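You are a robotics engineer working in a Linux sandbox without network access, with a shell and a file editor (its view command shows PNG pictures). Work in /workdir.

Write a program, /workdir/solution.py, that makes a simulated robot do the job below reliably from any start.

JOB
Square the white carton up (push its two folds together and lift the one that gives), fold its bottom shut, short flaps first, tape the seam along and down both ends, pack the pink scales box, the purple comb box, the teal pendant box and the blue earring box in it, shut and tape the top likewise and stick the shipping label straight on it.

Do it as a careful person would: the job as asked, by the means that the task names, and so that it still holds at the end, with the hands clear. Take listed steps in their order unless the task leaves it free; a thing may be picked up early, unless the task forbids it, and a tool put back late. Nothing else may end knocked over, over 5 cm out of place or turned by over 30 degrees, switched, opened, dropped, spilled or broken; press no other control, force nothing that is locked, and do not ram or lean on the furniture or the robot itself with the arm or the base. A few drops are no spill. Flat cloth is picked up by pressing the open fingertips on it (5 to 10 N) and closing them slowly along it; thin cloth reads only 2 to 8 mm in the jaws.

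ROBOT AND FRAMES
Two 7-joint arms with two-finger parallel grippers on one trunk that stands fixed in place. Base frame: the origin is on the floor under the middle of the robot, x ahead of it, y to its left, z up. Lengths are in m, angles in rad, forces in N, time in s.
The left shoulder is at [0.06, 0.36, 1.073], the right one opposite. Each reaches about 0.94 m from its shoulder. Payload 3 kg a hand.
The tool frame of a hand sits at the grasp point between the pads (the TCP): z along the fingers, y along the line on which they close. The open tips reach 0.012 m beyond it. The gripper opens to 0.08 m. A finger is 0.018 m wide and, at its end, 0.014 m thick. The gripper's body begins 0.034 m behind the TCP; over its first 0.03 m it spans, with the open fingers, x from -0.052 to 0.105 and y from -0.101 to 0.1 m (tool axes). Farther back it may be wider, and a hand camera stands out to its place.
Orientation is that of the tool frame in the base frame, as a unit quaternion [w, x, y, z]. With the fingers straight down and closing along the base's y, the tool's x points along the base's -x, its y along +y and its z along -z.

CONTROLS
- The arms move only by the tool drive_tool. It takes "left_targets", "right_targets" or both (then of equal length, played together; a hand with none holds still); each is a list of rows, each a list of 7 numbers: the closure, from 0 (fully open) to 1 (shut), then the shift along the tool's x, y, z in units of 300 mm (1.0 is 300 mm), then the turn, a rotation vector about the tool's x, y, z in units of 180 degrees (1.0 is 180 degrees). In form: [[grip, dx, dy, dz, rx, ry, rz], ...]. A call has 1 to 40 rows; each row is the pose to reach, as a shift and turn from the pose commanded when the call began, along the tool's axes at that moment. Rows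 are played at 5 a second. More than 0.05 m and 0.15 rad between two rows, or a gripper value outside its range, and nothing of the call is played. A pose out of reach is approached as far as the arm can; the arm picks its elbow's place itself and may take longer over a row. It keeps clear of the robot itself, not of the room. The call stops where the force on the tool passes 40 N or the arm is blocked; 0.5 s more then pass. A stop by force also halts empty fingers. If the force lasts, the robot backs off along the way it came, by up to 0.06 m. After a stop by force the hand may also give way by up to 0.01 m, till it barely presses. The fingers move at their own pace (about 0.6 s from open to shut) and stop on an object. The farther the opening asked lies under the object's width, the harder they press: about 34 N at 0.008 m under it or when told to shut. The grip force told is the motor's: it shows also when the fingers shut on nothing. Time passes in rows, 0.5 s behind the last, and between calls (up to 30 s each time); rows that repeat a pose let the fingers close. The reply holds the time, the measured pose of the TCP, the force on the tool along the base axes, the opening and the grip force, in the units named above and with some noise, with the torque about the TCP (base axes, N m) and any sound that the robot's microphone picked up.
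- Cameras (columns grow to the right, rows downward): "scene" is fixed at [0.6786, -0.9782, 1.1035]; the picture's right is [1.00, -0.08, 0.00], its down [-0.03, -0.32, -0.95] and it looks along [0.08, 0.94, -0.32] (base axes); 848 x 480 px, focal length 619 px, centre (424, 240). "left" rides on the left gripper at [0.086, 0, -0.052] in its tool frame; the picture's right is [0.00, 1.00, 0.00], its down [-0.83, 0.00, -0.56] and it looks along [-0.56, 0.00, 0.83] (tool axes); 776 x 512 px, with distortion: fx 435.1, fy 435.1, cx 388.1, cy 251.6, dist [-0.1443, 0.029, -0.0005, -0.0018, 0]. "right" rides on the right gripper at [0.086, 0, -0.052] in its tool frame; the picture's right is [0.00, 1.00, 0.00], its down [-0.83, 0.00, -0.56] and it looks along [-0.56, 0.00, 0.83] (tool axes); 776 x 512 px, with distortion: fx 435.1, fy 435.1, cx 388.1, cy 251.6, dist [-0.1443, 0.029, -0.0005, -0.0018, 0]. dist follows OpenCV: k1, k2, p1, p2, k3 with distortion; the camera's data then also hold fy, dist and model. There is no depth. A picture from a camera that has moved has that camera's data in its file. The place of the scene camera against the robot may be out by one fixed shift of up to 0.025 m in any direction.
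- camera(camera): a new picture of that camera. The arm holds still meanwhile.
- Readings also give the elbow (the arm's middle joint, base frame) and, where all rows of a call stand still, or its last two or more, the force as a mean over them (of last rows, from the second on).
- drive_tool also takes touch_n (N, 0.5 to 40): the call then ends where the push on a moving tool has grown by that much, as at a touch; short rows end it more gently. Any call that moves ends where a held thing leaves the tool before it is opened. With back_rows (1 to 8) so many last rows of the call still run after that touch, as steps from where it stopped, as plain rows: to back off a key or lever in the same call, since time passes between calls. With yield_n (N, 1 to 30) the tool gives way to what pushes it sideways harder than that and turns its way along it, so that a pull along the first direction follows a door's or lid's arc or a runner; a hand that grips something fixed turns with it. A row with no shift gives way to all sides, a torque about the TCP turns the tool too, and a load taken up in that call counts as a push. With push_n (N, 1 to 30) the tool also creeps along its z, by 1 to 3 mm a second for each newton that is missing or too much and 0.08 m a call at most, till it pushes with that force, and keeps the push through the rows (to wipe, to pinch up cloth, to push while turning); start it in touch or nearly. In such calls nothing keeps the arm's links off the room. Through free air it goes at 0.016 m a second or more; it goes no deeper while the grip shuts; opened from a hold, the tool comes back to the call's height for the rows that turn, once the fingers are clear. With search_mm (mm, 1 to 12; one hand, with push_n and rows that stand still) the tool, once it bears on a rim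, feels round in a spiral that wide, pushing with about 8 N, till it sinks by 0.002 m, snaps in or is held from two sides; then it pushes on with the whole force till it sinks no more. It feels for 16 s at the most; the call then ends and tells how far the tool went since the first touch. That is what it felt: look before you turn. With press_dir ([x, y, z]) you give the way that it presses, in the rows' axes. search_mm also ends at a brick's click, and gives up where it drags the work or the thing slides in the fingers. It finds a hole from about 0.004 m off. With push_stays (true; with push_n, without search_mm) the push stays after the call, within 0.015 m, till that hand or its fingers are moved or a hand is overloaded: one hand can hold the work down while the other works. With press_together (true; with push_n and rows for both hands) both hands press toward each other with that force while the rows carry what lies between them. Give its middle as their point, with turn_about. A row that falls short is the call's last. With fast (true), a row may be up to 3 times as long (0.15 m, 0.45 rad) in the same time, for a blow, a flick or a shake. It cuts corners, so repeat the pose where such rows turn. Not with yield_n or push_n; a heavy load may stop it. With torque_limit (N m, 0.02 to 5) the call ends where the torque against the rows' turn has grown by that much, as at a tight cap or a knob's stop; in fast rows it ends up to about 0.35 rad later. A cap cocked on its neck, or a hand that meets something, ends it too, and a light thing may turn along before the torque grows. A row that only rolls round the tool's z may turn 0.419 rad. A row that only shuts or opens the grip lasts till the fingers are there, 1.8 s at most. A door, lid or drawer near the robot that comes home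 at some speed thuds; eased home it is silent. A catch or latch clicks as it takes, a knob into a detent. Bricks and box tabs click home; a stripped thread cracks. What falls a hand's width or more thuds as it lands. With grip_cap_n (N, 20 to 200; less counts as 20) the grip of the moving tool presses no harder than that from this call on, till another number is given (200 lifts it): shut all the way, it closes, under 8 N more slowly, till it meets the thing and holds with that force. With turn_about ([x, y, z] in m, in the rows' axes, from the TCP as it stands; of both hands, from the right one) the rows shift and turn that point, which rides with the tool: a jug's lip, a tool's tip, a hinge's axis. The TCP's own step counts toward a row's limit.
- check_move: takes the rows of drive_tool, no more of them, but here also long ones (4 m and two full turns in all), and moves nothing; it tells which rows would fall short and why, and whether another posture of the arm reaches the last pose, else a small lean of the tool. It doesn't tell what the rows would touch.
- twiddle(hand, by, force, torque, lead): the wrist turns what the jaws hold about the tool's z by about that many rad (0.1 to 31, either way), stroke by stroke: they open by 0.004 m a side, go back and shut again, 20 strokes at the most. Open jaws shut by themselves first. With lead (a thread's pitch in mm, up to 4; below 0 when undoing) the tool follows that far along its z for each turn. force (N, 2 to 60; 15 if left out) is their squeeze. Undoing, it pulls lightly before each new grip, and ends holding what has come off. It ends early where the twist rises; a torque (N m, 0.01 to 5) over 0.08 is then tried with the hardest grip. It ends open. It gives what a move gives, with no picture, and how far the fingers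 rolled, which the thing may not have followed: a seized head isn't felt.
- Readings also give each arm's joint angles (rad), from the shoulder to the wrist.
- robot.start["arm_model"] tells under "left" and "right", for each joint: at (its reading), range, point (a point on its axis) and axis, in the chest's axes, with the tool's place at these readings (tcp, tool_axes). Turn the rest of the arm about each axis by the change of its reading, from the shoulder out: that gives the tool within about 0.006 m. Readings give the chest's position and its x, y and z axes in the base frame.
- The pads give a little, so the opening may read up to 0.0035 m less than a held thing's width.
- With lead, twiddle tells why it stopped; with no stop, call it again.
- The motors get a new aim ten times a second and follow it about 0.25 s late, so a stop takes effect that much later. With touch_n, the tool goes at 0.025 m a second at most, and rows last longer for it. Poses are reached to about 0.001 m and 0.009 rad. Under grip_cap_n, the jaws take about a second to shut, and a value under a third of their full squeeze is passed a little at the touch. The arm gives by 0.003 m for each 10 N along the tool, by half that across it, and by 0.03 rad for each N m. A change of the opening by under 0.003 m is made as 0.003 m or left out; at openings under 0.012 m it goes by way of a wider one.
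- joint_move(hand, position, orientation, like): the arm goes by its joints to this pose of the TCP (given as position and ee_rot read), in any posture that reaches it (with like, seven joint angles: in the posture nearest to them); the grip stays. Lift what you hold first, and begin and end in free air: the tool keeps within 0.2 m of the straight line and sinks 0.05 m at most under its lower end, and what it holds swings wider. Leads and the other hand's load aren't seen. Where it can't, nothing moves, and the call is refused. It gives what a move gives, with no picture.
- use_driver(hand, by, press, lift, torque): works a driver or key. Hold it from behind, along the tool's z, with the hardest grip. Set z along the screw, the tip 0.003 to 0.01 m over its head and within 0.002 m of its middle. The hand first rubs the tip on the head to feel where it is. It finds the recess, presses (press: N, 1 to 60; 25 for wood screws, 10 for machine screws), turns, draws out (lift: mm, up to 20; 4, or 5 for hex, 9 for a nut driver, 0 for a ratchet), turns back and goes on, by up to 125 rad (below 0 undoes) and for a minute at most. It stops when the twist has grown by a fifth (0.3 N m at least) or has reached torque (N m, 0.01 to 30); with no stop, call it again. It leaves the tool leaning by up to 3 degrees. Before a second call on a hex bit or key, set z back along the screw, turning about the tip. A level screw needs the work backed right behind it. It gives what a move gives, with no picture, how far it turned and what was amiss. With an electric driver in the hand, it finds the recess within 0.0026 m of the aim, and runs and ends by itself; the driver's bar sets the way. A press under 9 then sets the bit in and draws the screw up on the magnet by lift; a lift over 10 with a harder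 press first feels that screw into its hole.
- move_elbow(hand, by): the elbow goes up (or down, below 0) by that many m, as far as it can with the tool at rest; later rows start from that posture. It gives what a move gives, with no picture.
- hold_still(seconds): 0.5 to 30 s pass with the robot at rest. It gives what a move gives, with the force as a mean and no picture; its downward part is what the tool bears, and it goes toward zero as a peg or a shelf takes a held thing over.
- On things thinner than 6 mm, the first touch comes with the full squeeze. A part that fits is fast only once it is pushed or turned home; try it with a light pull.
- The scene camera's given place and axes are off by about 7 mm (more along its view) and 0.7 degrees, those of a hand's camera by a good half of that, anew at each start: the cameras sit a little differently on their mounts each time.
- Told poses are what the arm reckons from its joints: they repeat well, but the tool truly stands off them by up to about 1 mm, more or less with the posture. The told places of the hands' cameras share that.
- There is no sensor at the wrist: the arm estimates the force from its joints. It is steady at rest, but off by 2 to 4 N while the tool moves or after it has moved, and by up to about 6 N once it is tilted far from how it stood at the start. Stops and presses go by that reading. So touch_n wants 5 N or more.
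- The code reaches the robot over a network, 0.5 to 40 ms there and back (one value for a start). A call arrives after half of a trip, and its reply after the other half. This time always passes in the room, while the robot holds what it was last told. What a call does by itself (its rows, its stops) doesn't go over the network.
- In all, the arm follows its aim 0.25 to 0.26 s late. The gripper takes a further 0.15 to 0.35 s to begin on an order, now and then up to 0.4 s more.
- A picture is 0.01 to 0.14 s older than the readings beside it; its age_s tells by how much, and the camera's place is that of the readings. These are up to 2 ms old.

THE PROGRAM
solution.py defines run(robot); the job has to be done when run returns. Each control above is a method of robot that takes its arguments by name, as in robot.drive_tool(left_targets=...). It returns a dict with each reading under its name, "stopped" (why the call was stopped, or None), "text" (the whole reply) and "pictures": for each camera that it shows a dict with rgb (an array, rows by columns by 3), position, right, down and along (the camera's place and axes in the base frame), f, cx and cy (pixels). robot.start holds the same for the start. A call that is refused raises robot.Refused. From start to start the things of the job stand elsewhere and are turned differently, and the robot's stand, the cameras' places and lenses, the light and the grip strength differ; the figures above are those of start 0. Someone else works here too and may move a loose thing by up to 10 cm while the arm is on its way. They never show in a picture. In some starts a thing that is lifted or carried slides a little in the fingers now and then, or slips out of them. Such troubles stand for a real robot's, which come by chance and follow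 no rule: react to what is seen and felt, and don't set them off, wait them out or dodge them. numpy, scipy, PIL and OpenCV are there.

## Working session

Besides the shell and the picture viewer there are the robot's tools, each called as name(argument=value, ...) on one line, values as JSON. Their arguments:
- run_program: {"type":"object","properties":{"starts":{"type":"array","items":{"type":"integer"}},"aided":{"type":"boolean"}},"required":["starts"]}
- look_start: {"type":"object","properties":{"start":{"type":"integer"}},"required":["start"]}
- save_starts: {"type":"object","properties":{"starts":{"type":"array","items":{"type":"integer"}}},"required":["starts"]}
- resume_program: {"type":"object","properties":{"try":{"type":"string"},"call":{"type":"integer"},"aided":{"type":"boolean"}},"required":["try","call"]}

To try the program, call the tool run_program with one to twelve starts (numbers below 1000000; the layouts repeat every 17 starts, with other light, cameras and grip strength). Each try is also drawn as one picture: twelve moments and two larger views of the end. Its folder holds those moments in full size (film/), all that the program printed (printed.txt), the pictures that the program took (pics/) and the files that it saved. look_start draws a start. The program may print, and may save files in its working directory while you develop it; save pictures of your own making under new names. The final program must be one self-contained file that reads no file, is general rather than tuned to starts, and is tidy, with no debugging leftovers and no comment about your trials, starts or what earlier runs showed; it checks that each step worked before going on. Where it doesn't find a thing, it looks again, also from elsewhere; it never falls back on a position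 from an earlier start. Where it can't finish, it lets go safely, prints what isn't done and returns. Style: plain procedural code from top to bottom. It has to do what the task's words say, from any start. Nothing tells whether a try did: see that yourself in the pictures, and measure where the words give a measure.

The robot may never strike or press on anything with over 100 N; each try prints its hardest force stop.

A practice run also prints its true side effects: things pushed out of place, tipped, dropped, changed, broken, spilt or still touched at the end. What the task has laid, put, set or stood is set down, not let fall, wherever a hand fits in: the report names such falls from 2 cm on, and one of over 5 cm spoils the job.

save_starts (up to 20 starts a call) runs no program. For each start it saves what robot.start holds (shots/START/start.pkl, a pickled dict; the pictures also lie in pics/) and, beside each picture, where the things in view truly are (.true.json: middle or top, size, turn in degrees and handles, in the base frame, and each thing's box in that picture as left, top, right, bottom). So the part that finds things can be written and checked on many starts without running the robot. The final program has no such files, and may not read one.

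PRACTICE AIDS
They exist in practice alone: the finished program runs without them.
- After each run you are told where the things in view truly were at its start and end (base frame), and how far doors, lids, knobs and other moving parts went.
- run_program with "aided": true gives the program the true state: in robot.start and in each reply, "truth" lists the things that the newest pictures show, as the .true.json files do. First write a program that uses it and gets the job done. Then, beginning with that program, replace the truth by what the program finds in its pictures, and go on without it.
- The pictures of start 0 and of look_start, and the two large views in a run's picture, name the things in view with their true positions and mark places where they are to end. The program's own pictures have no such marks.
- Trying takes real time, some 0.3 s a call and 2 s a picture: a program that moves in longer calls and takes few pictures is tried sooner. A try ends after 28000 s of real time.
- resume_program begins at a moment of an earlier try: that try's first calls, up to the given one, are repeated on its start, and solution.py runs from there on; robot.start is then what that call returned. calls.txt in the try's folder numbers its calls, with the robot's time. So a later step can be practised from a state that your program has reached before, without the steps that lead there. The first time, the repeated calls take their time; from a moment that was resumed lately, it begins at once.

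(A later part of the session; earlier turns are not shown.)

View /workdir/dev/m.jpg

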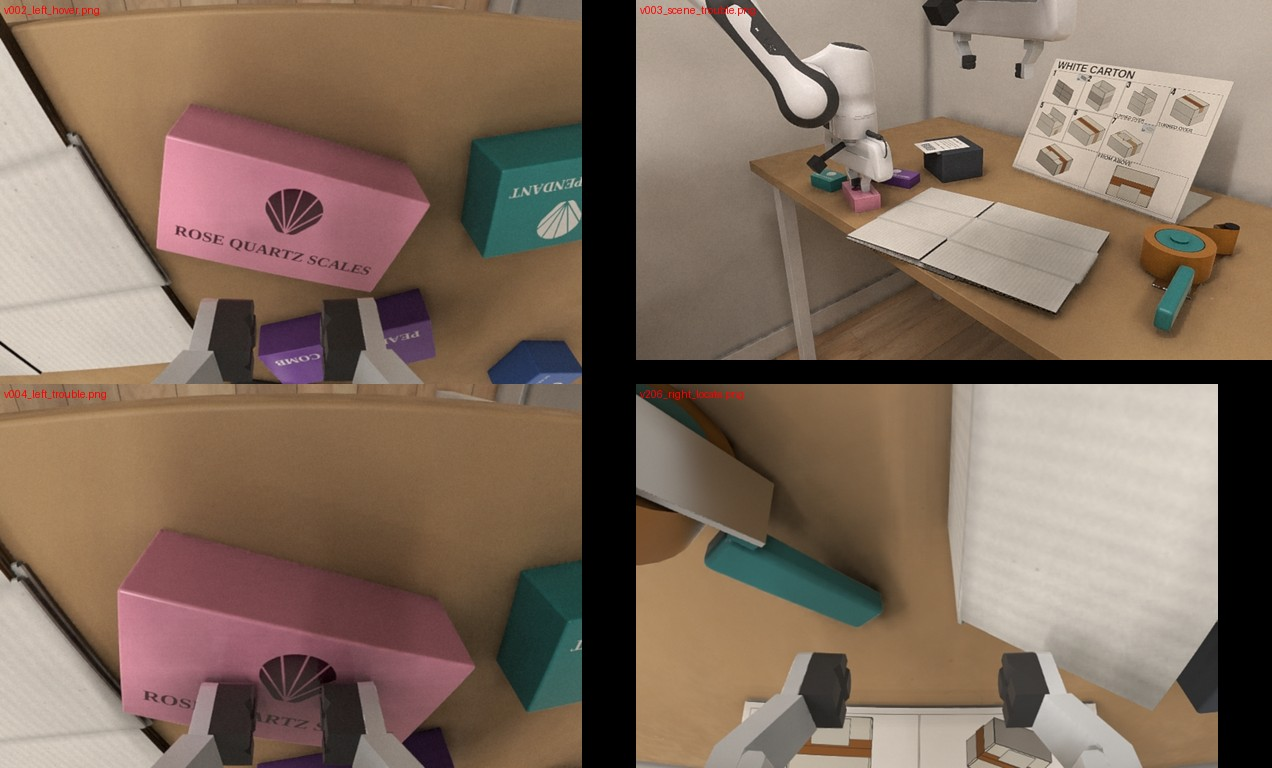

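```bash
cd /workdir && ls src dev && wc -l src/*.py && cat src/e_boxes.py
```

```text
dev:
a.jpg
a.png
b.jpg
bias.py
boxreg.py
br0.pkl
br1.pkl
cal.pkl
chk2d.py
ck.pkl
col.py
cols.py
cols0.pkl
cols1.pkl
dbg.py
e1.py
e_boxes.bak
el.py
exp_label.py
fake.py
fallback_089.py
fin.sh
g_tape_090.py
guns.pkl
hooks.py
k1.py
kin.py
lab.py
last.sh
lay.py
layouts.py
lib0.py
log.txt
lv.py
m.jpg
m1.jpg
m_left0.jpg
m_left1.jpg
m_right0.jpg
m_right1.jpg
m_scene0.jpg
m_scene1.jpg
mc.py
mc_10_4.pkl
mc_1_5.pkl
mk.sh
mont.py
mounts.pkl
near.py
near2.py
p.py
p_flip.py
p_look.py
p_look2.py
p_sq.py
plan.py
q.py
q2.py
reg.py
reg0.pkl
reg1.pkl
reg2.py
s1.py
s2.py
s3.py
s4.py
s5.py
s6.py
s7.py
s8.py
show.sh
snd.py
sub.py
sum.sh
t.py
t1.py
t2.py
t3.py
t4.py
t5.py
t6.py
tg.sh
tools.py
top.py
tp.sh
tr.sh
vt.py
x.py
x_near.py
x_near2.py

src:
a_geo.py
b_move.py
c_vis.py
d_things.py
e_boxes.py
f_carton.py
g_tape.py
h_run.py
mk.sh
   89 src/a_geo.py
  123 src/b_move.py
  158 src/c_vis.py
  152 src/d_things.py
  182 src/e_boxes.py
  239 src/f_carton.py
  301 src/g_tape.py
   40 src/h_run.py
 1284 total


# ---------------------------------------------------------------- the boxes

WORK = placed(0.645, -0.138, 0)  # where the erect carton stands: both hands reach all round it
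CARRY = 0.98  # a height at which a held box passes over the open flaps

# The hand fits into the carton only across its middle, 0.028 m to one side, so the boxes are stacked there. For each:
# that side, where its middle goes across the carton, how high its bottom is, and how far above that it is held.
STACK = {"pink": (1, 0, 0.004, 0.023), "purple": (1, 0, 0.036, 0.016),
         "teal": (-1, -0.036, 0.06, 0.016), "blue": (1, 0.036, 0.06, 0.016)}


def box_grasp(name, B, blocks, room=0.006):
    """The grasp with the most room for the left hand on a box at B, or None. The wrist keeps off the open flaps."""
    side, across, _, hold = STACK[name]
    best = None
    for yaw in yaw_of(B) + np.arange(-360, 361, 180):
        T = tips([*B[:2, 3], TABLE + hold], axes(yaw), (0.028 - side * across, 0, 0))
        if -170 < yaw < 70 and T[1, 3] > WORK[1, 3] + 0.23 and reachable("left", T) and reachable("left", at_height(T, CARRY)):
            free = min(gap(hand_points(T, BOXES[name][1] + 0.016), blocks), 0.02 - abs(yaw - 60 * side) * 1e-5)
            if free > room:
                best, room = T, free
    return best


def drag_path(name, keep_out, to_grasp):
    """Tool poses that slide a box under two fingertips out of keep_out and, if asked, to where it can be grasped."""
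    B, blocks, outline = things[name], others(name), cloud(solids[name])
    x, y, z = B[:3, 3]
    length, _, height = BOXES[name]

    def is_free(T):
        points = hand_points(T, 0.02)
        return (-170 < np.degrees(to_numbers(T)[5]) < 70 and reachable("left", T)
                and min(gap(points, blocks), points[:, 2].min() - TABLE) > 0.008)

    spots = [(tilt, tips(apply(B, [end * (length / 2 - 0.022), across, height / 2]), axes(yaw, lean) @ rot(X, tilt),
                         (-0.009 * np.sign(lean), 0.024 * np.sign(tilt), 0.012)))
             for across in (0, -0.012, 0.012)
             for lean, tilt in ((0, 0), (-15, 0), (20, 0), (-30, 0), (0, -15), (0, 15), (-25, -15), (-25, 15), (40, 0))
             for end in (0, -1, 1) for yaw in (0, -30, 30, -60, 60, -90, -120, -150)]
    spots = [(tilt, T) for tilt, T in spots if is_free(T) and is_free(raised(T, 0.05))]
    shifts = np.arange(-0.2, 0.201, 0.02)
    changes = sorted(((dx, dy, turn) for dx in shifts for dy in shifts for turn in range(-60, 61, 30)),
                     key=lambda change: np.hypot(*change[:2]) + abs(change[2]) / 1500)
    room = min(0.005, gap(apply(B, outline), blocks) - 0.001)
    for dx, dy, turn in changes:
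        goal = placed(x + dx, y + dy, z, yaw_of(B) + turn)
        if x + dx < min(x, 0.62) or y + dy > max(y, 0.32) or gap(apply(goal, outline), blocks + keep_out) < 0.012:
            continue
        slides = [between(B, goal, share) for share in np.linspace(0, 1, 9)]
        if all(gap(apply(T, outline), blocks) > room for T in slides) and (
                not to_grasp or box_grasp(name, goal, blocks + keep_out, 0.012) is not None):
            for tilt, spot in spots:  # a tilted hand bears with one finger, which cannot turn the box
                path = [T @ inv(B) @ spot for T in slides]
                if not (tilt and turn) and all(map(is_free, path[::-1])):
                    return path
    return None


def next_drag(name, keep_out, to_grasp):
    """The box to slide, and its path: the given box if it can go, else the nearest one that can make way for it."""
    for wanted in sorted({True, to_grasp}, reverse=True):
        path = drag_path(name, keep_out, wanted)
        if path:
            return name, path
    for size in (1, 0.7):
        around = [(pose(things[name][:3, 3]), size * np.array([-0.11, -0.2, -1]), size * np.array([0.11, 0.16, 0.005]))]
        for other in sorted(set(BOXES) & set(things) - {name}, key=lambda other: norm((things[other] - things[name])[:2, 3])):
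            path = gap(apply(things[other], cloud(solids[other])), around) < 0 and drag_path(other, keep_out + around, False)
            if path:
                return other, path
    raise Trouble(f"there is no room to take the {name} box")


def hover(name, hand, T, height):
    """Goes to T and looks again. True if the thing is still about where it was."""
    before = things[name]
    travel(height, **{hand: T})
    if see(name, [look(hand)]) and norm((things[name] - before)[:3, 3]) < 0.02:
        return close(before, things[name], 0.008, 8)
    move(**{hand: at_height(T, height)})
    locate(name, hand, height)
    return False


def drag_box(name, path):
    before = things[name]
    grip(left=0.02)
    if not hover(name, "left", raised(path[0], 0.04), CARRY):
        return
    path = [pose(things[name][:3, 3] - before[:3, 3]) @ T for T in path]
    move(left=raised(path[0], 0.01), step=0.01, touch_n=6)
    if move(left=raised(path[0], -0.006), step=0.002, touch_n=5):
        height = aims["left"][2, 3] - 0.0025
        move(left=[at_height(T, height) for T in path], step=0.008, turn=0.06, rest=1)
        things[name] = path[-1] @ inv(path[0]) @ things[name]
    move(left=raised(aims["left"], 0.05))
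    locate(name, "left")


def clear_boxes(keep_out):
    """Slides the boxes out of the given blocks."""
    for _ in range(12):
        gaps = {name: gap(apply(things[name], cloud(solids[name])), keep_out) for name in BOXES}
        name = min(gaps, key=gaps.get)
        if gaps[name] > 0:
            return
        drag_box(*next_drag(name, keep_out, False))
    raise Trouble("the boxes are in the carton's way")


def pick_box(name):
    view = locate(name, "left")
    for other in set(BOXES) & set(things) - {name}:
        see(other, [view])
    for _ in range(10):
        grasp = box_grasp(name, things[name], others(name))
        if grasp is None:
            drag_box(*next_drag(name, [], True))
            continue
        before = things[name]
        grip(left=BOXES[name][1] + 0.016)
        if not hover(name, "left", raised(grasp, 0.045), CARRY):
            continue
        grasp = things[name] @ inv(before) @ grasp
        move(left=raised(grasp, 0.035))
        if not move(left=grasp, step=0.004, rest=1, touch_n=6):
            grip(left=0, grip_cap_n=20)
            if abs(width("left") - BOXES[name][1]) < 0.007:
                return
            grip(left=0.07)
        locate(name, "left")
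    raise Trouble(f"the {name} box could not be grasped")


def stow_box(name):
    """Carries the held box into the carton and sets it on the stack. Down on the floor, a tilt keeps the wrist clear."""
    side, _, bottom, hold = STACK[name]
    tilt = 7 if bottom < 0.01 else 0
    K, R = at_height(things["carton"], TABLE), rot(Y, tilt) @ axes(side * 90)
    place = K @ pose([-0.001 * tilt, side * 0.028, bottom + hold + 0.0004 * tilt], R)
    travel(CARRY, left=at_height(K @ pose(0.028 * Y, R), CARRY))
    for off in (0, -0.006, 0.006, -0.012, 0.012):  # the carton rocks on its seam, so its rim may stand to one side
        entry = pose(side * off * Y) @ place
        move(left=at_height(entry, CARRY - 0.02), rest=1)
        touched = move(left=[at_height(entry, TABLE + 0.12), raised(place, 0.012)], step=0.005, touch_n=9)
        if not touched or aims["left"][2, 3] < TABLE + 0.11:
            break
    else:
        raise Trouble("the hand does not fit into the carton")
    if aims["left"][2, 3] < place[2, 3] + 0.014:
        move(left=at_height(place, TABLE + 0.028), step=0.002, touch_n=5)
    grip(left=BOXES[name][1] + 0.012)
    move(left=at_height(place, CARRY - 0.02), step=0.02)


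def in_carton(name):
    """Looks into the open carton from above for a box's colour."""
    K = things["carton"]
    travel(CARRY - 0.02, left=at_height(K, CARRY) @ pose([0, 0, 0], axes(90 * STACK[name][0])))
    spots = apply(K, cloud([([-0.11, -0.075, 0], [0.11, 0.075, 0])], 0.005))
    return np.nansum(sample(look("left"), name, spots) > 0.5) > 30


def pack_boxes():
    true_up("open")
    park("right")
    for name in BOXES:
        for _ in range(6):
            try:
                pick_box(name)
                stow_box(name)
            except Slipped:
                grip(left=BOXES[name][1] + 0.012)
            things[name] = placed(*aims["left"][:2, 3], TABLE + BOXES[name][2] / 2)
            if in_carton(name):
                break
        else:
            raise Trouble(f"the {name} box could not be packed")
        del things[name]
```

```bash
cd /workdir && cat src/h_run.py src/b_move.py
```

```text
# ---------------------------------------------------------------- the job

STEPS = [("find the things", survey),
         ("square the carton up", square_up),
         ("fold the bottom shut", lambda: fold_flaps("standing")),
         ("tape the bottom", lambda: tape_seam("bottom up")),
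         ("turn the carton over", turn_over),
         ("pack the boxes", pack_boxes),
         ("fold the top shut", lambda: fold_flaps("open")),
         ("tape the top", lambda: tape_seam("shut")),
         ("stick the label on", stick_label)]


def let_go():
    """Sets down what a hand still holds, and lifts both hands clear."""
    for hand in HANDS:
        try:
            if jaws[hand] == 0 and width(hand) > 0.01:
                move(**{hand: at_height(aims[hand], TABLE + 0.02)}, step=0.005, touch_n=6)
                grip(**{hand: width(hand) + 0.015})
            move(**{hand: aims[hand] @ pose(-0.04 * Z)}, step=0.01)
            park(hand)
        except Trouble as trouble:
            print(f"The {hand} hand is not clear, because {trouble}.")


def run(robot):
    latest.update(robot.start, robot=robot)
    for hand in HANDS:
        aims[hand], jaws[hand] = tool(hand), 0.08
    for number, (_, step) in enumerate(STEPS):
        try:
            step()
        except Trouble as trouble:
            let_go()
            print(f"Stopped because {trouble}. Not done: {', '.join(name for name, _ in STEPS[number:])}.")
            return
    print("The carton is packed, taped and labelled.")


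# ---------------------------------------------------------------- moving

HANDS = ("left", "right")
SIDE = {"left": 1, "right": -1}
ELBOW_IN = [0.95, 0.75, -1.05, 1.9, 1.4, 1.6, 1.2]  # the left arm's joint angles (rad) with the elbow turned inward
latest = {}  # the robot, and the newest of its readings
aims = {}  # the pose last asked of each hand
jaws = {}  # the opening last asked of each hand
sounds = []  # what the microphone has picked up


def ask(control, **arguments):
    try:
        latest.update(getattr(latest["robot"], control)(**arguments))
    except latest["robot"].Refused as refusal:
        raise Trouble(f"the robot refused a move: {refusal}") from None
    for line in latest["text"].splitlines():
        if line.startswith("heard"):
            sounds.extend(line.replace(",", " ").split()[1:])


def tool(hand):
    w, x, y, z = latest[hand + "_ee_rot"]
    return pose(latest[hand + "_position"], Rotation.from_quat([x, y, z, w]).as_matrix())


def force(hand):
    return np.array(latest[hand + "_contact_force"])


def width(hand):
    return latest[hand + "_grip_width"]


def row(hand, T):
    change = inv(aims[hand]) @ T
    turn = Rotation.from_matrix(change[:3, :3]).as_rotvec()
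    return np.r_[1 - jaws[hand] / 0.08, change[:3, 3] / 0.3, turn / np.pi].tolist()


def drive(paths, **options):
    """Plays one list of poses for each hand. Returns True if it ended at a touch that was asked for."""
    for first in range(0, max(map(len, paths.values())), 40):
        part = {hand: path[first:first + 40] for hand, path in paths.items()}
        ask("drive_tool", **{hand + "_targets": [row(hand, T) for T in path] for hand, path in part.items()}, **options)
        stop, short = latest["stopped"], "out of reach" in latest["text"]
        for hand, path in part.items():
            aims[hand] = tool(hand) if stop or short else path[-1]
        if stop and "as much as was asked" in latest["text"]:
            return True
        if stop and "left the tool" in stop:
            raise Slipped("a held thing slipped out of the fingers")
        if stop or (short and not all(close(aims[hand], path[-1], 0.015, 4) for hand, path in part.items())):
            raise Trouble(f"the arm stopped: {stop or 'a pose is out of reach'}")
    return False


def move(left=None, right=None, step=0.04, turn=0.13, rest=0, **options):
    """Takes the hands through a pose or a list of poses, by at most step (m) and turn (rad) a row."""
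    goals = {hand: [to_numbers(T) for T in [aims[hand], *np.reshape(goal, (-1, 4, 4))]]
             for hand, goal in zip(HANDS, (left, right)) if goal is not None}
    paths = {hand: [] for hand in goals}
    for k in range(1, max(map(len, goals.values()))):
        legs = {hand: (way[min(k, len(way)) - 1], way[min(k, len(way) - 1)]) for hand, way in goals.items()}
        rows = max(max(norm((b - a)[:3]) / step, (norm((b - a)[3:5]) + abs(b - a)[5]) / turn) for a, b in legs.values())
        for hand, (a, b) in legs.items():
            paths[hand] += [to_pose(q) for q in np.linspace(a, b, int(rows + 1.999) + (rows < 0.001))[1:]]
    return drive({hand: path + path[-1:] * rest for hand, path in paths.items()}, **options)


def move_both(pairs, **options):
    return move([pair[0] for pair in pairs], [pair[1] for pair in pairs], **options)


def grip(left=None, right=None, **options):
    openings = {hand: opening for hand, opening in zip(HANDS, (left, right)) if opening is not None}
    jaws.update(openings)
    drive({hand: [aims[hand]] for hand in openings}, **options)


def settle(hand):
    """In free air, takes out what the arm's aim has drifted by at stops."""
    goal = aims[hand]
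    if not close(goal, tool(hand), 0.0012, 0.6):
        aims[hand] = tool(hand)
        move(**{hand: goal}, rest=1)


def tuck_elbow(goal):
    """Takes the left hand high above a goal in a posture that keeps the elbow inward, off the room's wall."""
    if latest["left_elbow"][1] < 0.3 and close(aims["left"], goal, 0.25, 45):
        return
    move(left=at_height(aims["left"], max(1.08, aims["left"][2, 3])))
    T = at_height(goal, 1.08)
    x, y, z, w = Rotation.from_matrix(T[:3, :3]).as_quat()
    for _ in range(4):
        try:
            ask("joint_move", hand="left", position=T[:3, 3].tolist(), orientation=[w, x, y, z], like=ELBOW_IN)
            aims["left"] = tool("left")
            return
        except Trouble:  # there is no way from here, so part of it is gone by the tool
            move(left=between(aims["left"], T, 0.3))


def travel(height, **goals):
    """Takes hands up to a height, across and down to their goals in free air."""
    move(**{hand: [at_height(T, max(height, T[2, 3])) for T in (aims[hand], goal)] + [goal]
            for hand, goal in goals.items()}, rest=1)
    for hand in goals:
        settle(hand)


def park(*hands):
    """Lifts hands clear of everything and takes them to their own side."""
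    for hand in hands:
        travel(1.08, **{hand: pose([0.58, 0.35 * SIDE[hand] - 0.13, 1.08], axes())})


def reachable(hand, T):
    shoulder = latest["chest position"] + np.array([0.06, 0.36 * SIDE[hand], 0])
    return norm(apply(T, [0, 0, -0.21]) - shoulder) < 0.795
```

```bash
cd /workdir && cat src/g_tape.py
```

```text
# ---------------------------------------------------------------- taping

GRIP = pose([-0.042, -0.0165, 0], axes(0, -7))  # the right tool in the gun's frame; the camera backs the handle
ROLLER = pose([0.1425, -0.0515, 0])
END = 0.1235  # from the carton's middle to an end wall


def see_handle():
    """The line of the gripped handle as a frame in the tool's, judged by how wide it looks, and where the gun's plate ends."""
    view = look("right")
    patches = cv2.connectedComponents(np.uint8(view["teal"] > 0.5))[1]
    widths = (patches == patches[250, 388]).sum(1)
    if not widths[0] or not patches[250, 388]:
        raise Trouble("the gun has slid in the fingers")
    plate = (view["yellow"][315:, 430:560] < cameras["right"]["yellow"] - 0.7).sum(1) > 5
    tail, front, edge = (CAMERA[:3, :3] @ [0, (v - view["cy"]) / view["fy"], 1] for v in (160, 330, 315 + np.argmax([*plate, True])))
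    tail, front = tail * view["f"] * 0.02 / np.median(widths[150:170]), front * view["f"] * 0.02 / np.median(widths[320:340])
    along = unit(front - tail)
    up = np.cross(along, Y)
    line = pose(CAMERA[:3, 3] + front - (CAMERA[:3, 3] + front) @ along * along, np.column_stack([along, Y, up]))
    return line, (CAMERA[:3, 3] + edge * (front @ up - 0.04) / (edge @ up)) @ along


def see_grasp():
    """The right tool's pose in the held gun's frame. The handle's tail comes into view once the gun has slid far forward."""
    view = look("right")
    patches = cv2.connectedComponents(np.uint8(view["teal"] > 0.5))[1]
    tail = np.argmax((patches == patches[380, 388]).any(1))
    ray = CAMERA[:3, :3] @ [0, (tail - view["cy"]) / view["fy"], 1]
    return pose((0.064 * ray[0] / ray[2] - 0.027) * X) @ GRIP if tail else GRIP


def take_gun():
    """Grasps the tape gun by its handle."""
    grip(right=0.05, grip_cap_n=200)
    locate("gun", "right")
    for _ in range(5):
        ahead = min(0.035, 0.88 - things["gun"][0, 3])
        if hover("gun", "right", raised(things["gun"] @ pose(ahead * X) @ GRIP, 0.12), 0.9):
            before = things["gun"]
            if not hover("gun", "right", raised(before @ GRIP, 0.055), 0.82):
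                continue
            things["gun"] = before
            if not move(right=before @ GRIP, step=0.005, rest=2, touch_n=8):
                grip(right=0)
                if abs(width("right") - 0.022) < 0.004:
                    return
                grip(right=0.05)
            locate("gun", "right")
    raise Trouble("the tape gun could not be grasped")


def put_gun_back(home):
    G = home @ see_grasp()
    move(right=[at_height(aims["right"], TABLE + 0.055), raised(G, 0.026)], step=0.02, turn=0.08, rest=2)
    move(right=raised(G, -0.004), step=0.002, touch_n=5)
    grip(right=0.05)
    things["gun"] = home
    move(right=raised(G, 0.2))


def tipped_up(pitch):
    """The gun's pose beside the carton, pitched nose down and just over the table."""
    G = pose([0.74, -0.48 + pitch / 2000, 0], rot(Z, -80 - pitch / 9) @ rot(Y, pitch))
    return raised(G, TABLE + 0.022 - apply(G, cloud(solids["gun"], 1))[:, 2].min())


def rolling(S, x, z, slant, y=0.0, yaw=0.0):
    """The gun's pose with its roller at a point of S, slanting back from upright."""
    return S @ pose([x, y, z], rot(Z, yaw) @ np.column_stack([-Z, X, -Y]) @ rot(Z, slant)) @ inv(ROLLER)


def on_both_flaps(S, z):
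    return S @ tips([-0.07, 0, z], axes(0, -25), (0.009, 0, 0.012))


def hold_flaps(S):
    grip(left=0.064)
    travel(S[2, 3] + 0.13, left=on_both_flaps(S, 0.09))
    move(left=on_both_flaps(S, 0.004), step=0.006)
    move(left=on_both_flaps(S, -0.003), step=0.002, rest=2)


def bring_gun(S):
    """Tips the grasped gun up and takes it behind the carton. Returns the tool's pose in the gun's frame."""
    grasped, plate_before = see_handle()
    move(right=raised(aims["right"], 0.025), step=0.01)
    for way in ([tipped_up(pitch) for pitch in range(0, 91, 10)],
                [rolling(S, END + 0.022, TABLE + 0.05 - S[2, 3], 4, y) for y in (-0.16, 0)]):
        move(right=way @ GRIP, step=0.02, turn=0.09, rest=2)
        line, plate = see_handle()
        if min(plate_before, 0.013) + 0.014 < plate < 0.06 or norm((line - grasped)[:3, 3]) > 0.014:
            raise Trouble("the gun has slid in the fingers")
    return GRIP @ grasped @ inv(line)


def withdraw_gun():
    """Takes the gun off the carton, out to its side and down flat."""
    if aims["right"][1, 3] > -0.35:
        T, roller = aims["right"] @ pose(0.025 * X), inv(GRIP) @ ROLLER
        if T[0, 3] < 0.368:  # the arm cannot fold up any further, so the gun comes upright about its roller
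            T = T @ roller @ placed(0, 0, 0, -15) @ inv(roller)
        move(right=T, step=0.01, turn=0.06)
        move(right=[pose(-0.145 * Y) @ T, tipped_up(90) @ see_grasp()], step=0.03, turn=0.1)
    move(right=[tipped_up(pitch) for pitch in range(80, -1, -10)] @ see_grasp(), step=0.02, turn=0.09)


def lay_tape(S, hold):
    """Rolls tape up the far end, along the seam and down the near end, and cuts it. S: the middle of the shut flaps."""
    def on_left_flap(y, z):
        return S @ tips([0, y, z], axes(-90, -35), (0.009, 0, 0.012))

    def roll(*points, twist=0, step=0.004):
        """Takes the roller through points (x, z, slant), with the hand twisted against the handle."""
        twisted = pose(hold[:3, 3], rot(Z, twist) @ hold[:3, :3])
        yaw = 0.2 * max(twist, 0)  # twisted forward, the jaws turn the roller askew
        move(right=[rolling(S, *point, yaw=yaw) @ twisted for point in points], step=step, turn=0.06, rest=2)
        if abs(force("right")[0]) > 14:
            raise Trouble("the gun catches on the carton")

    def press_top(x, z, slant, free):
        """Lowers the roller till it presses. free is the upward force in free air. Returns its height then."""
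        for z in np.arange(z, -0.004, -0.002):
            roll((x, z, slant))
            if force("right")[2] - free > 4.5:
                return z
        raise Trouble("the gun's roller does not meet the flaps")

    def roll_on_end(end, slant, heights):
        """Rolls along the far (1) or near (-1) end. The handle gives in the jaws, and holds better the more it is twisted."""
        def push():
            return end * (free - latest["right_wrist_torque"][1]) / (heading(slant) @ [0.19, 0.035])

        free, twist = latest["right_wrist_torque"][1], 0
        for x in end * (END + np.arange(0.016, 0.001, -0.002)):
            roll((x, heights[0], slant))
            if push() > 1.5 or width("right") > held + 0.0004:
                break
        sounds.clear()
        for z in heights:
            for twist in np.arange(twist + 1, max(14, twist + 3), 1.5):
                roll((x, z, slant), twist=-end * twist)
                if push() > 4.5:
                    break
        return x, -end * twist

    roll((END + 0.022, -0.05, -6), step=0.02)
    settle("right")
    held = width("right")
    x, _ = roll_on_end(1, -6, np.linspace(-0.05, -0.002, 5))
    if "rip" not in sounds:
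        raise Trouble("the tape does not take on the carton's end")
    roll((x + 0.004, 0, -6), (x + 0.004, 0.032, 4), (x - 0.026, 0.032, 15))
    free, z = force("right")[2], 0.008
    crept = press_top(x - 0.026, 0.028, 15, free) - z  # how far the gun has crept out of the jaws
    hold = pose(-crept * X) @ hold
    roll((0.07, z, 20))
    if width("right") > held + 0.001:
        raise Trouble("the gun's roller hangs on the carton's edge")
    if crept > 0.009:  # the gun stands balanced on its roller, and is taken closer again
        grip(right=0.028)
        hold = pose(crept * X) @ hold
        roll((0.07, z + 0.002, 20))
        grip(right=0)

    move(left=[on_both_flaps(S, 0.02), pose([0, 0.16, 0.03]) @ on_both_flaps(S, 0.02)], step=0.02)
    grip(left=0.08)
    move(left=[on_left_flap(0.12, 0.06), on_left_flap(0.062, 0.01)])
    move(left=on_left_flap(0.062, -0.008), step=0.002, rest=2)
    for x, slant in ((0, 35), (-0.06, 42)):
        z = press_top(x, z, slant, free)
    roll((0.003 - END, z, 48))

    roll((-0.003 - END, 0.008, 52), (-0.012 - END, 0.006, 52), (-0.02 - END, 0, 52), (-0.021 - END, -0.016, 57))
    x, twist = roll_on_end(-1, 58, np.linspace(-0.016, -0.06, 5))
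    sounds.clear()
    for slant in (45, 40, 36, 32, 28):
        roll((x, -0.06, slant), twist=twist, step=0.008)
        if "snap" in sounds:
            break


def seam_taped(S):
    """Looks from both ends whether tape runs all along the seam and down the ends."""
    views = []
    for hand, end, yaw in (("left", -1, 0), ("right", 1, 150)):
        travel(S[2, 3] + 0.15, **{hand: S @ pose([0.12 * end, 0, 0.11], axes(yaw))})
        views.append(look(hand))
        park(hand)
    seam = apply(S, cloud([([-0.11, -0.006, 0], [0.11, 0.006, 0])]))
    laps = [apply(S, cloud([([end * END, -0.006, -0.04], [end * END, 0.006, -0.01])])) for end in (-1, 1)]
    tape = [np.fmax(*(sample(view, "brown", seam) for view in views)), *map(sample, views, ["brown"] * 2, laps)]
    return all(np.mean(part > 0.3) > 0.7 for part in tape)


def return_gun(home):
    """Lays the gun where it belongs. Where it has slipped from the fingers, finds it and takes it up again."""
    for _ in range(6):
        try:
            grip(right=0)
            if width("right") < 0.015:
                things["gun"] = placed(*(aims["right"] @ inv(GRIP))[:2, 3], TABLE + 0.029)
                grip(right=0.05)
                move(right=aims["right"] @ pose(-0.05 * Z))
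                park("left", "right")
                locate("gun", "right", 1.08)
                take_gun()
            if aims["right"][2, 2] > -0.9:
                withdraw_gun()
            return put_gun_back(home)
        except Trouble as trouble:
            print(f"The tape gun is not back yet, because {trouble}.")
    raise Trouble("the tape gun could not be laid back")


def tape_seam(stage):
    shape_carton(stage, things["carton"])
    S, home = raised(true_up(stage), 0.0535), None
    for _ in range(8):
        hold_flaps(S)
        take_gun()
        home = things["gun"] if home is None else home
        try:
            lay_tape(S, bring_gun(S))
        except Trouble as trouble:
            print(f"Laying the gun down, because {trouble}.")
        return_gun(home)
        park("left")
        S = raised(true_up(stage), 0.0535)
        if seam_taped(S):
            return
    raise Trouble("the seam could not be taped")


# ---------------------------------------------------------------- the label

def pinching(L, ahead, z, pitch):
    """The left tool's pose with the jaws one above the other, pointing along L's x and pitch degrees down."""
    return L @ tips([ahead, 0, z], rot(Y, pitch - 90) @ axes(-90))


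def peel_label():
    """Pinches the end of the label that overhangs the feeder and lifts the label off."""
    for _ in range(5):
        grip(left=0.04, grip_cap_n=200)
        locate("label", "left")
        if not hover("label", "left", things["label"] @ pose([-0.05, 0, 0.09], axes(0, -25)), 0.93):
            continue
        E = things["label"] @ pose(-0.057 * X)
        travel(0.93, left=pinching(E, -0.04, 0.12, 45))
        move(left=pinching(E, -0.015, 0.03, 45), rest=1)
        move(left=pinching(E, 0.016, 0, 45), step=0.004, rest=2, touch_n=8)
        grip(left=0.02)
        move(left=pinching(E, 0.021, 0.017, 45), step=0.004, rest=2)
        grip(left=0)
        move(left=[pinching(E, ahead, z, 45) for ahead, z in ((0.025, 0.035), (0.033, 0.06), (0.033, 0.14))], step=0.008, rest=2)
        if np.nanmean(sample(look("left"), "paper", apply(E, cloud([([0.04, -0.03, 0], [0.07, 0.03, 0])])))) < 0.4:
            return
    raise Trouble("the label does not come off the feeder")


def label_stuck(L):
    """Looks from above for the label's print at L."""
    travel(1.0, left=L @ pose([-0.03, 0, 0.12], axes()))
    light = sample(look("left"), "light", apply(L, cloud([([-0.055, -0.03, 0], [0.055, 0.03, 0])], 0.001)))
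    return np.mean(light < np.nanmedian(light) - 0.3) > 0.03


def stick_label():
    shape_carton("shut", things["carton"])
    L = locate_carton() @ pose([0, 0.0435, 0.0535])

    def thumb(x, y, z):
        return L @ tips([x, y, z], axes(-90, 55), (-0.009, 0, 0.012))

    peel_label()
    move(left=pinching(L, 0.012, 0.11, 55), step=0.02, rest=3)
    settle("left")
    move(left=[pinching(L, ahead, z, 55) for ahead, z in ((0.012, 0.087), (0.005, 0.075), (-0.006, 0.06), (-0.018, 0.045),
                                                         (-0.027, 0.03), (-0.031, 0.02))], step=0.005, rest=2)
    grip(right=0.05)
    move(right=thumb(0.07, -0.15, 0.1))
    move(right=thumb(0.07, -0.005, 0.02), step=0.02, rest=2)
    move(right=thumb(0.07, -0.005, -0.005), step=0.003, rest=2)
    grip(left=0.012)
    move(left=[pinching(L, ahead, z, 55) for ahead, z in ((-0.04, 0.018), (-0.06, 0.018), (-0.07, 0.02), (-0.09, 0.06))], step=0.003)
    move(left=pose([0, 0.25, 0.08]) @ aims["left"])
    move(right=thumb(0.07, -0.005, 0.02), step=0.01)
    grip(right=0.024)
    for x in (0.019, -0.019):
        move(right=thumb(x, -0.005, 0.02), step=0.01)
        move(right=thumb(x, -0.005, -0.005), step=0.003, rest=3)
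        move(right=thumb(x, -0.005, 0.02), step=0.01)
    move(right=thumb(0, -0.25, 0.12))
    park("right")
    stuck = label_stuck(L)
    park("left")
    if not stuck:
        raise Trouble("the label is not on the carton")
```

```bash
cd /workdir && ls runs | tail -8; d=$(ls -d runs/093_*20*); echo $d; ls $d | head -30; cat $d/printed.txt | head -30; cat $d/log.txt | tail -30 | cut -c1-260; tail -12 $d/calls.txt | cut -c1-300
```

```text
091_start47
092_start37
092_start45
092_start47
093_start20
093_start3
093_start47
093_start50
runs/093_start20
calls.txt
ck.pkl
film
film.png
log.txt
pics
printed.txt
solution.py
v001_scene_step1.json
v001_scene_step1.png
v002_left_hover.json
v002_left_hover.png
v003_scene_trouble.json
v003_scene_trouble.png
v004_left_trouble.json
v004_left_trouble.png
v005_right_trouble.json
v005_right_trouble.png
TROUBLE square the carton up the arm stopped: stopped in row 1 (left hand): the force on the tool passed its limit at 40 N (the readings are from after the stop); the commanded pose is now the measured one
#### STEP 0 find the things at call 0 t0 real 0
1 t2 survey:468 l[550, 300, 1081] F[1, -1, -2] T0.00 w80.1 e36,140 r[550, -500, 1080] F[-2, 0, -1] T-0.25 w80.1 e-38,140
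     = C[.704 -.068 .742] y-77.0 t0 ; pink[.656 .133 .756] y73.0 t0; purple[.778 .173 .752] y-70.0 t0; teal[.65 .256 .754] y-80.0 t0; blue[.846 .347 .755] y-12.0 t0; label[.893 .134 .815] y-108.0 t0
4 t5 survey:468 l[619, 120, 1080] F[0, 3, 0] T0.02 w80.1 e31,137 r[620, -260, 1080] F[-2, -1, 0] T-0.18 w80.1 e-34,138
     = C[.704 -.068 .742] y-77.0 t0 lw=2
   see carton True 0.98 [ 0.7203 -0.1488] 13.4  1.2s
   see gun True 0.96 [ 0.8518 -0.4526] 9.1  1.6s
   see label True 0.83 [0.8908 0.1358] -17.9 err [-2  2  0] 0 3.1s
   see pink True 0.97 [0.655  0.1336] 72.4 err [-1  1  0] -1 0.6s
   see purple True 1.00 [0.7759 0.1742] -68.9 err [-2  1  0] 1 0.6s
   see teal True 1.00 [0.6481 0.2569] -79.3 err [-2  1  0] 1 0.5s
   see blue True 1.00 [0.8427 0.3486] -10.5 err [-3  2  0] 1 0.4s
#### STEP 1 square the carton up at call 6 t5 real 22
   pic v001_scene_step1
8 t17 drag_box/grip:169 l[620, 120, 1080] F[0, 3, 0] T0.00 w19.6 e31,137
9 t20 hover/travel:198 l[655, 134, 824] F[-2, 2, 2] T-0.22 w19.6 e29,128
   pic v002_left_hover
   see pink True 1.00 [0.6563 0.1332] 72.9 err [0 0 0] -0 0.3s
11 t22 clear_boxes/drag_box:616 l[656, 134, 794] F[0, 2, 2] T0.02 w19.6 e28,127
12 t24 clear_boxes/drag_box:617 l[656, 134, 785] F[0, 3, 0] T0.07 w19.6 e28,126 TOUCH
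13 t24 clear_boxes/drag_box:619 l[655, 134, 785] F[-1, 3, -1] T-0.01 w19.6 e28,126 stops so far: 1, the hardest at 40 N stopped in row 1 (left hand): the force on the tool passed its limit at 40 N (the readings are from after the stop); the commanded pose is n
TROUBLE the arm stopped: stopped in row 1 (left hand): the force on the tool passed its limit at 40 N (the readings are from after the stop); the commanded pose is now the measured one [('square_up', 837), ('<genexpr>', 837), ('press_folds', 818), ('lay_out', 
[[0.272, 0.695, 0.093, 1.852, -0.105, 0.597, 0.428], [0.164, 0.056, 0.014, 1.974, -0.002, 1.112, 0.178]] [[0.3141, 0.2811, 1.2628], [0.1589, -0.3429, 1.384]]
PRINT TROUBLE square the carton up the arm stopped: stopped in row 1 (left hand): the force on the tool passed its limit at 40 N (the readings are from after the stop); the commanded pose is now the measured one
   pic v003_scene_trouble
   pic v004_left_trouble
   pic v005_right_trouble
5 4.6 s camera
6 4.6 s camera
7 13.6 s camera
8 17.2 s drive_tool
9 19.5 s drive_tool
10 19.5 s camera
11 21.6 s drive_tool
12 23.6 s drive_tool
13 24.2 s drive_tool
14 24.2 s camera
15 24.3 s camera
16 24.3 s camera
```

```bash
cd /workdir && cat src/f_carton.py
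```

```text
# ---------------------------------------------------------------- squaring and turning the carton

def at_folds(F, left, right, leans=(8, -12), depths=(0.008, 0.008)):
    """Both hands' poses with the fingers' inner edges, so far from their tips, at points (y, z) over the table."""
    return [at_height(F, TABLE) @ tips([0, *point], axes(side * 90, lean), (0.009, 0, 0.012 - depth))
            for side, point, lean, depth in zip((1, -1), (left, right), leans, depths)]


def squeeze():
    return (force("left")[1] - force("right")[1]) / 2


def locate_flat():
    y = things["carton"][1, 3]
    travel(1, **{hand: pose([0.6, y + side * 0.19, 1], axes()) for hand, side in SIDE.items()})
    if not see("carton", [look(hand) for hand in HANDS]):
        park("left")
        locate("carton", "right", 1.08)


def lay_out():
    """Slides the flat carton, and any box in its way, so that there is room at both folds and at the work place."""
    fixed, outline = obstacles("gun", "label"), cloud(solids["carton"], 0.02)

    def worth(F):
        hands = np.concatenate([hand_points(T, 0.05) for T in at_folds(F, (0.216, 0.01), (-0.216, 0.01))])
        points = np.concatenate([hands, apply(F, outline)])
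        crowding = sum(max(F[1, 3] + 0.3 - things[name][1, 3], 0) for name in BOXES)
        return min(gap(points, fixed), 0.015) - 0.02 * crowding - 0.01 * abs(F[1, 3] - WORK[1, 3]) - 0.0005 * abs(yaw_of(F))

    for _ in range(4):
        F = things["carton"]
        goal = max((placed(WORK[0, 3], y, F[2, 3], yaw) for y in np.arange(-0.33, -0.1, 0.005) for yaw in (0, -5, 5)), key=worth)
        clear_boxes([(goal, [-0.145, -0.21, -1], [0.145, 0.212, 0.01]), (goal, [-0.05, 0, -1], [0.05, 0.245, 0.01]),
                     (WORK, [-0.14, -0.1, 0], [0.24, 0.105, 0.93])])
        if close(F, goal, 0.008, 3):
            return
        grip(0.004, 0.004)
        pair = [tips(apply(F, [-0.02, side * 0.155, 0.011]), rot(Y, -12) @ axes(side * 58)) for side in (1, -1)]
        travel(0.92, left=raised(pair[0], 0.07), right=raised(pair[1], 0.07))
        for hand, T in zip(HANDS, pair):
            move(**{hand: raised(T, 0.008)}, step=0.006, touch_n=8)
            move(**{hand: raised(aims[hand], -0.02)}, step=0.002, touch_n=5)
        pair = [raised(aims[hand], -0.003) for hand in HANDS]
        move_both([pair] + [[between(F, goal, share) @ inv(F) @ T for T in pair] for share in np.linspace(0.1, 1, 10)],
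                  step=0.006, turn=0.04, rest=1)
        things["carton"] = goal
        locate_flat()
    raise Trouble("the flat carton could not be laid out")


# While the carton opens, its bottom corner stays on the table and both folds rise. Each line gives:
# the slope of the long and of the short wall, the hands' leans, how far along its wall each hand is,
# how deep below the fingertips each bears, how far the corner has slid, and the slack at each hand.
OPENING = np.array([[0, 0, 8, -12, 0.24, 0.17, 0.008, 0.008, 0, 0],
                    [0, 20, 8, -12, 0.24, 0.17, 0.008, 0.008, 0, 0],
                    [0, 33, 12, -8, 0.24, 0.17, 0.008, 0.008, 0, 0.001],
                    [15, 40, 25, 8, 0.24, 0.17, 0.008, 0.008, 0.015, 0.003],
                    [26, 54, 38, 15, 0.24, 0.17, 0.008, 0.008, 0.05, 0.002],
                    [34, 66, 52, 25, 0.24, 0.17, 0.008, 0.008, 0.09, 0.003],
                    [45, 72, 65, 40, 0.235, 0.17, 0.004, 0.004, 0.13, 0.004],
                    [57, 75, 75, 58, 0.225, 0.165, 0, 0, 0.13, 0.004],
                    [68, 45, 78, 58, 0.225, 0.165, 0, 0, 0.13, 0.004],
                    [70, 20, 78, 52, 0.225, 0.165, 0, 0, 0.13, 0.004]])


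def heading(degrees):
    return np.array([np.cos(np.radians(degrees)), np.sin(np.radians(degrees))])


def open_tube(F, half):
    """With fingers pressing both folds, half from F, opens the carton past square and leaves it lying. False if it stays flat."""
    def pair(long, short, left_lean, right_lean, left, right, left_depth, right_depth, slid, slack):
        corner = np.array([half - 0.24 + slid, 0.009])
        return at_folds(F, corner + left * heading(long) + [slack, 0],
                        corner + (right + 2 * half - 0.41) * heading(180 - short) - [slack, 0],
                        (left_lean, right_lean), (left_depth, right_depth))

    def follow(lines):
        move_both([pair(*line) for a, b in zip(lines, lines[1:]) for line in np.linspace(a, b, 13)[1:]], rest=2)

    def upright(slope, slack):
        left = np.array([half - 0.106, 0.009]) + 0.225 * heading(slope)
        return at_folds(F, left, left + (0.1775 + slack) * heading(slope + 90), (85, 85), (0, 0))

    before = squeeze()
    follow(OPENING[:3])
    if squeeze() > before + 6:
        follow(OPENING[2::-1])
        move(*at_folds(F, (0.215, 0.012), (-0.215, 0.012)), step=0.004)
        return False
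    follow(OPENING[2:8])
    inward, before = 0.0015 * unit(aims["right"][:3, 3] - aims["left"][:3, 3]), squeeze()
    for _ in range(8):
        move(pose(inward) @ aims["left"], pose(-inward) @ aims["right"], rest=2)
        if squeeze() > before + 6:
            break
    ask("hold_still", seconds=4)  # the creases take a set
    follow(OPENING[7:])
    move(right=pose(-0.03 * Y) @ aims["right"], step=0.005)
    move(right=upright(90, 0.03)[1])
    move(left=[upright(slope, 0)[0] for slope in np.linspace(70, 90, 11)], rest=2)
    move(right=upright(90, -0.001)[1], step=0.005, rest=2)
    move(*(pose(0.03 * side * Y) @ aims[hand] for hand, side in SIDE.items()), step=0.005, rest=2)
    shape_carton("lying", F @ pose([0, half - 0.1945, 0]))
    return True


def press_folds():
    """Brings the fingers against both folds of the flat carton. Returns its pose and the folds' distance from its middle."""
    for _ in range(4):
        lay_out()
        F = things["carton"]
        grip(0.05, 0.05)
        left, right = at_folds(F, (0.215, 0.07), (-0.215, 0.07))
        tuck_elbow(left)
        travel(0.95, left=left, right=right)
        see("carton", [look(hand) for hand in HANDS])
        if close(F, things["carton"], 0.012, 4):
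            if not (move(*at_folds(F, (0.215, 0.025), (-0.215, 0.025)), step=0.015, touch_n=8)
                    or move(*at_folds(F, (0.215, 0.01), (-0.215, 0.01)), step=0.004, rest=2, touch_n=8)):
                for half in np.arange(0.209, 0.194, -0.002):
                    move(*at_folds(F, (half, 0.01), (-half, 0.01)), rest=2)
                    if squeeze() > 7:
                        return F, half
        locate_flat()
    raise Trouble("the fingers do not meet the carton's folds")


def square_up():
    if not any(open_tube(*press_folds()) for _ in range(4)):
        raise Trouble("neither fold gives")
    locate_carton()
    carry_carton("standing", WORK, 90, (0.05, 0), 90, 0.07)


def carry_carton(stage, goal, pitch, hold, lean, opening):
    """Presses the long walls between both hands and moves the carton to goal, just over the table, pitching it forward.

    stage is what it then is; hold (x, z) and lean say where and how the fingers then bear on it.
    """
    K, corners = things["carton"], cloud([SHAPES[stage]], 1)

    def pair(share, half, lift):
        T = between(K, goal, share) @ pose([0, 0, 0], rot(Y, pitch * (share - 1)))
        T = raised(T, TABLE + lift - apply(T, corners)[:, 2].min())
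        return [T @ tips([hold[0], side * half, hold[1]], axes(side * 90, lean), (0.009 * (lean < 90), 0, 0.012))
                for side in (1, -1)]

    grip(opening, opening)
    move_both([pair(0, 0.16, 0.05), pair(0, 0.15, 0)])
    move(*pair(0, 0.096, 0), step=0.008, rest=2)
    for half in np.arange(0.087, 0.08, -0.001):
        move(*pair(0, half, 0.003), step=0.002, rest=2)
        if squeeze() > 8:
            break
    else:
        raise Trouble("the fingers do not meet the carton's walls")
    move_both([pair(share, half, 0.013 if pitch else 0.005) for share in np.linspace(0, 1, 25)], step=0.012, rest=2)
    move(*pair(1, half, 0.002), step=0.003, rest=1)
    move(*pair(1, 0.11, 0.002), step=0.005, rest=1)
    move(*pair(1, 0.15, 0.05))
    shape_carton(stage, goal)


def true_up(stage):
    """Finds the carton and, where need be, moves it back to the work place. Returns its pose."""
    for _ in range(4):
        K = locate_carton()
        if close(at_height(K, 0), WORK, 0.008, 2.5):
            return K
        carry_carton(stage, WORK, 0, (np.clip(WORK[0, 3] + 0.015 - K[0, 3], -0.07, 0), 0.044), 77, 0.07)
    raise Trouble("the carton does not stay in its place")


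def turn_over():
    shape_carton("bottom up", things["carton"])
    locate_carton()
    carry_carton("on end", pose(0.055 * X) @ WORK, 90, (0.02, 0.015), 90, 0.03)
    locate_carton()
    carry_carton("open", WORK, 90, (0.022, 0.044), 77, 0.07)


# ---------------------------------------------------------------- folding

def fold_short_flaps(C):
    """Bends both end flaps far in, each with one finger of an open hand, so that they stay flat. C: between the creases."""
    def pair(inward, z, lean, pitch):
        return [C @ tips([end * (0.1218 - inward), 0, z], rot(Y, -pitch * (end > 0)) @ axes(-90 * end, lean), (0, -0.054, 0.012))
                for end in (-1, 1)]

    grip(0.08, 0.08)
    move(C @ pose([-0.18, 0.15, 0.15], axes(90, 30)), C @ pose([0.12, -0.16, 0.15], axes(-90, 30)))
    move(*pair(-0.015, 0.115, 20, 25))
    move(*pair(-0.015, 0.072, 20, 22), step=0.01)
    move_both([pair(0.005, 0.072, 20, 20), pair(0.02, 0.069, 20, 18), pair(0.032, 0.062, 20, 16), pair(0.042, 0.045, 20, 14),
               pair(0.042, 0.02, 18, 10)], step=0.005, rest=1)
    blocked = move_both([pair(0.04, 0, 16, 5), pair(0.038, -0.036, 15, 0), pair(0.028, -0.037, 15, 0)], step=0.003, touch_n=25)
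    ask("hold_still", seconds=3)  # the creases take a set
    move_both([pair(0.038, -0.025, 15, 0), pair(0.04, 0.02, 16, 5), pair(0.042, 0.1, 20, 12)], step=0.008)
    move(C @ pose([-0.15, 0.14, 0.13], axes(90, 40)), C @ pose([0.1, -0.14, 0.13], axes(-90, 40)))
    return not blocked


def fold_long_flaps(C):
    """Bends both long flaps down flat and lets them spring back half way. False if they jam."""
    def pair(angle, off):
        radius, lean = 0.065 - angle * 0.0001, 65 - 0.1 * max(angle - 45, 0)
        y, z = [0.0868, 0.001] + radius * heading(90 + angle) + (0.0108 + off) * heading(angle)
        return [C @ tips([-0.025 * side, side * y, z], axes(side * 90, lean), (0, 0, 0.005)) for side in (1, -1)]

    grip(0.05, 0.05)
    move_both([pair(0, 0.03), pair(0, 0.008)], rest=1)
    reached = 0
    for angle in (45, 90):
        if move_both([pair(a, 0) for a in np.linspace(reached, angle, 12)], rest=3, touch_n=20):
            break
        reached = angle
    move_both([pair(a, 0.003) for a in np.linspace(reached, 0, 12)])
    return reached == 90


def spread_long_flaps(C):
    """Bends both long flaps back upright, so that the hands fit between them again."""
    grip(0.02, 0.02)
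    for y, z, step in ((0.13, 0.15, 0.04), (0.045, 0.12, 0.04), (0.045, 0.068, 0.01), (0.09, 0.068, 0.005), (0.075, 0.15, 0.01)):
        move(*(C @ tips([-0.03 * side, side * y, z], axes(side * 90, 35)) for side in (1, -1)), step=step, rest=2)


def fold_flaps(stage):
    for attempt in range(3):
        if attempt:
            spread_long_flaps(raised(true_up(stage), 0.0505))
        C = raised(true_up(stage), 0.0505)
        if fold_short_flaps(C) and fold_long_flaps(C):
            return
    raise Trouble("the flaps do not fold down")
```

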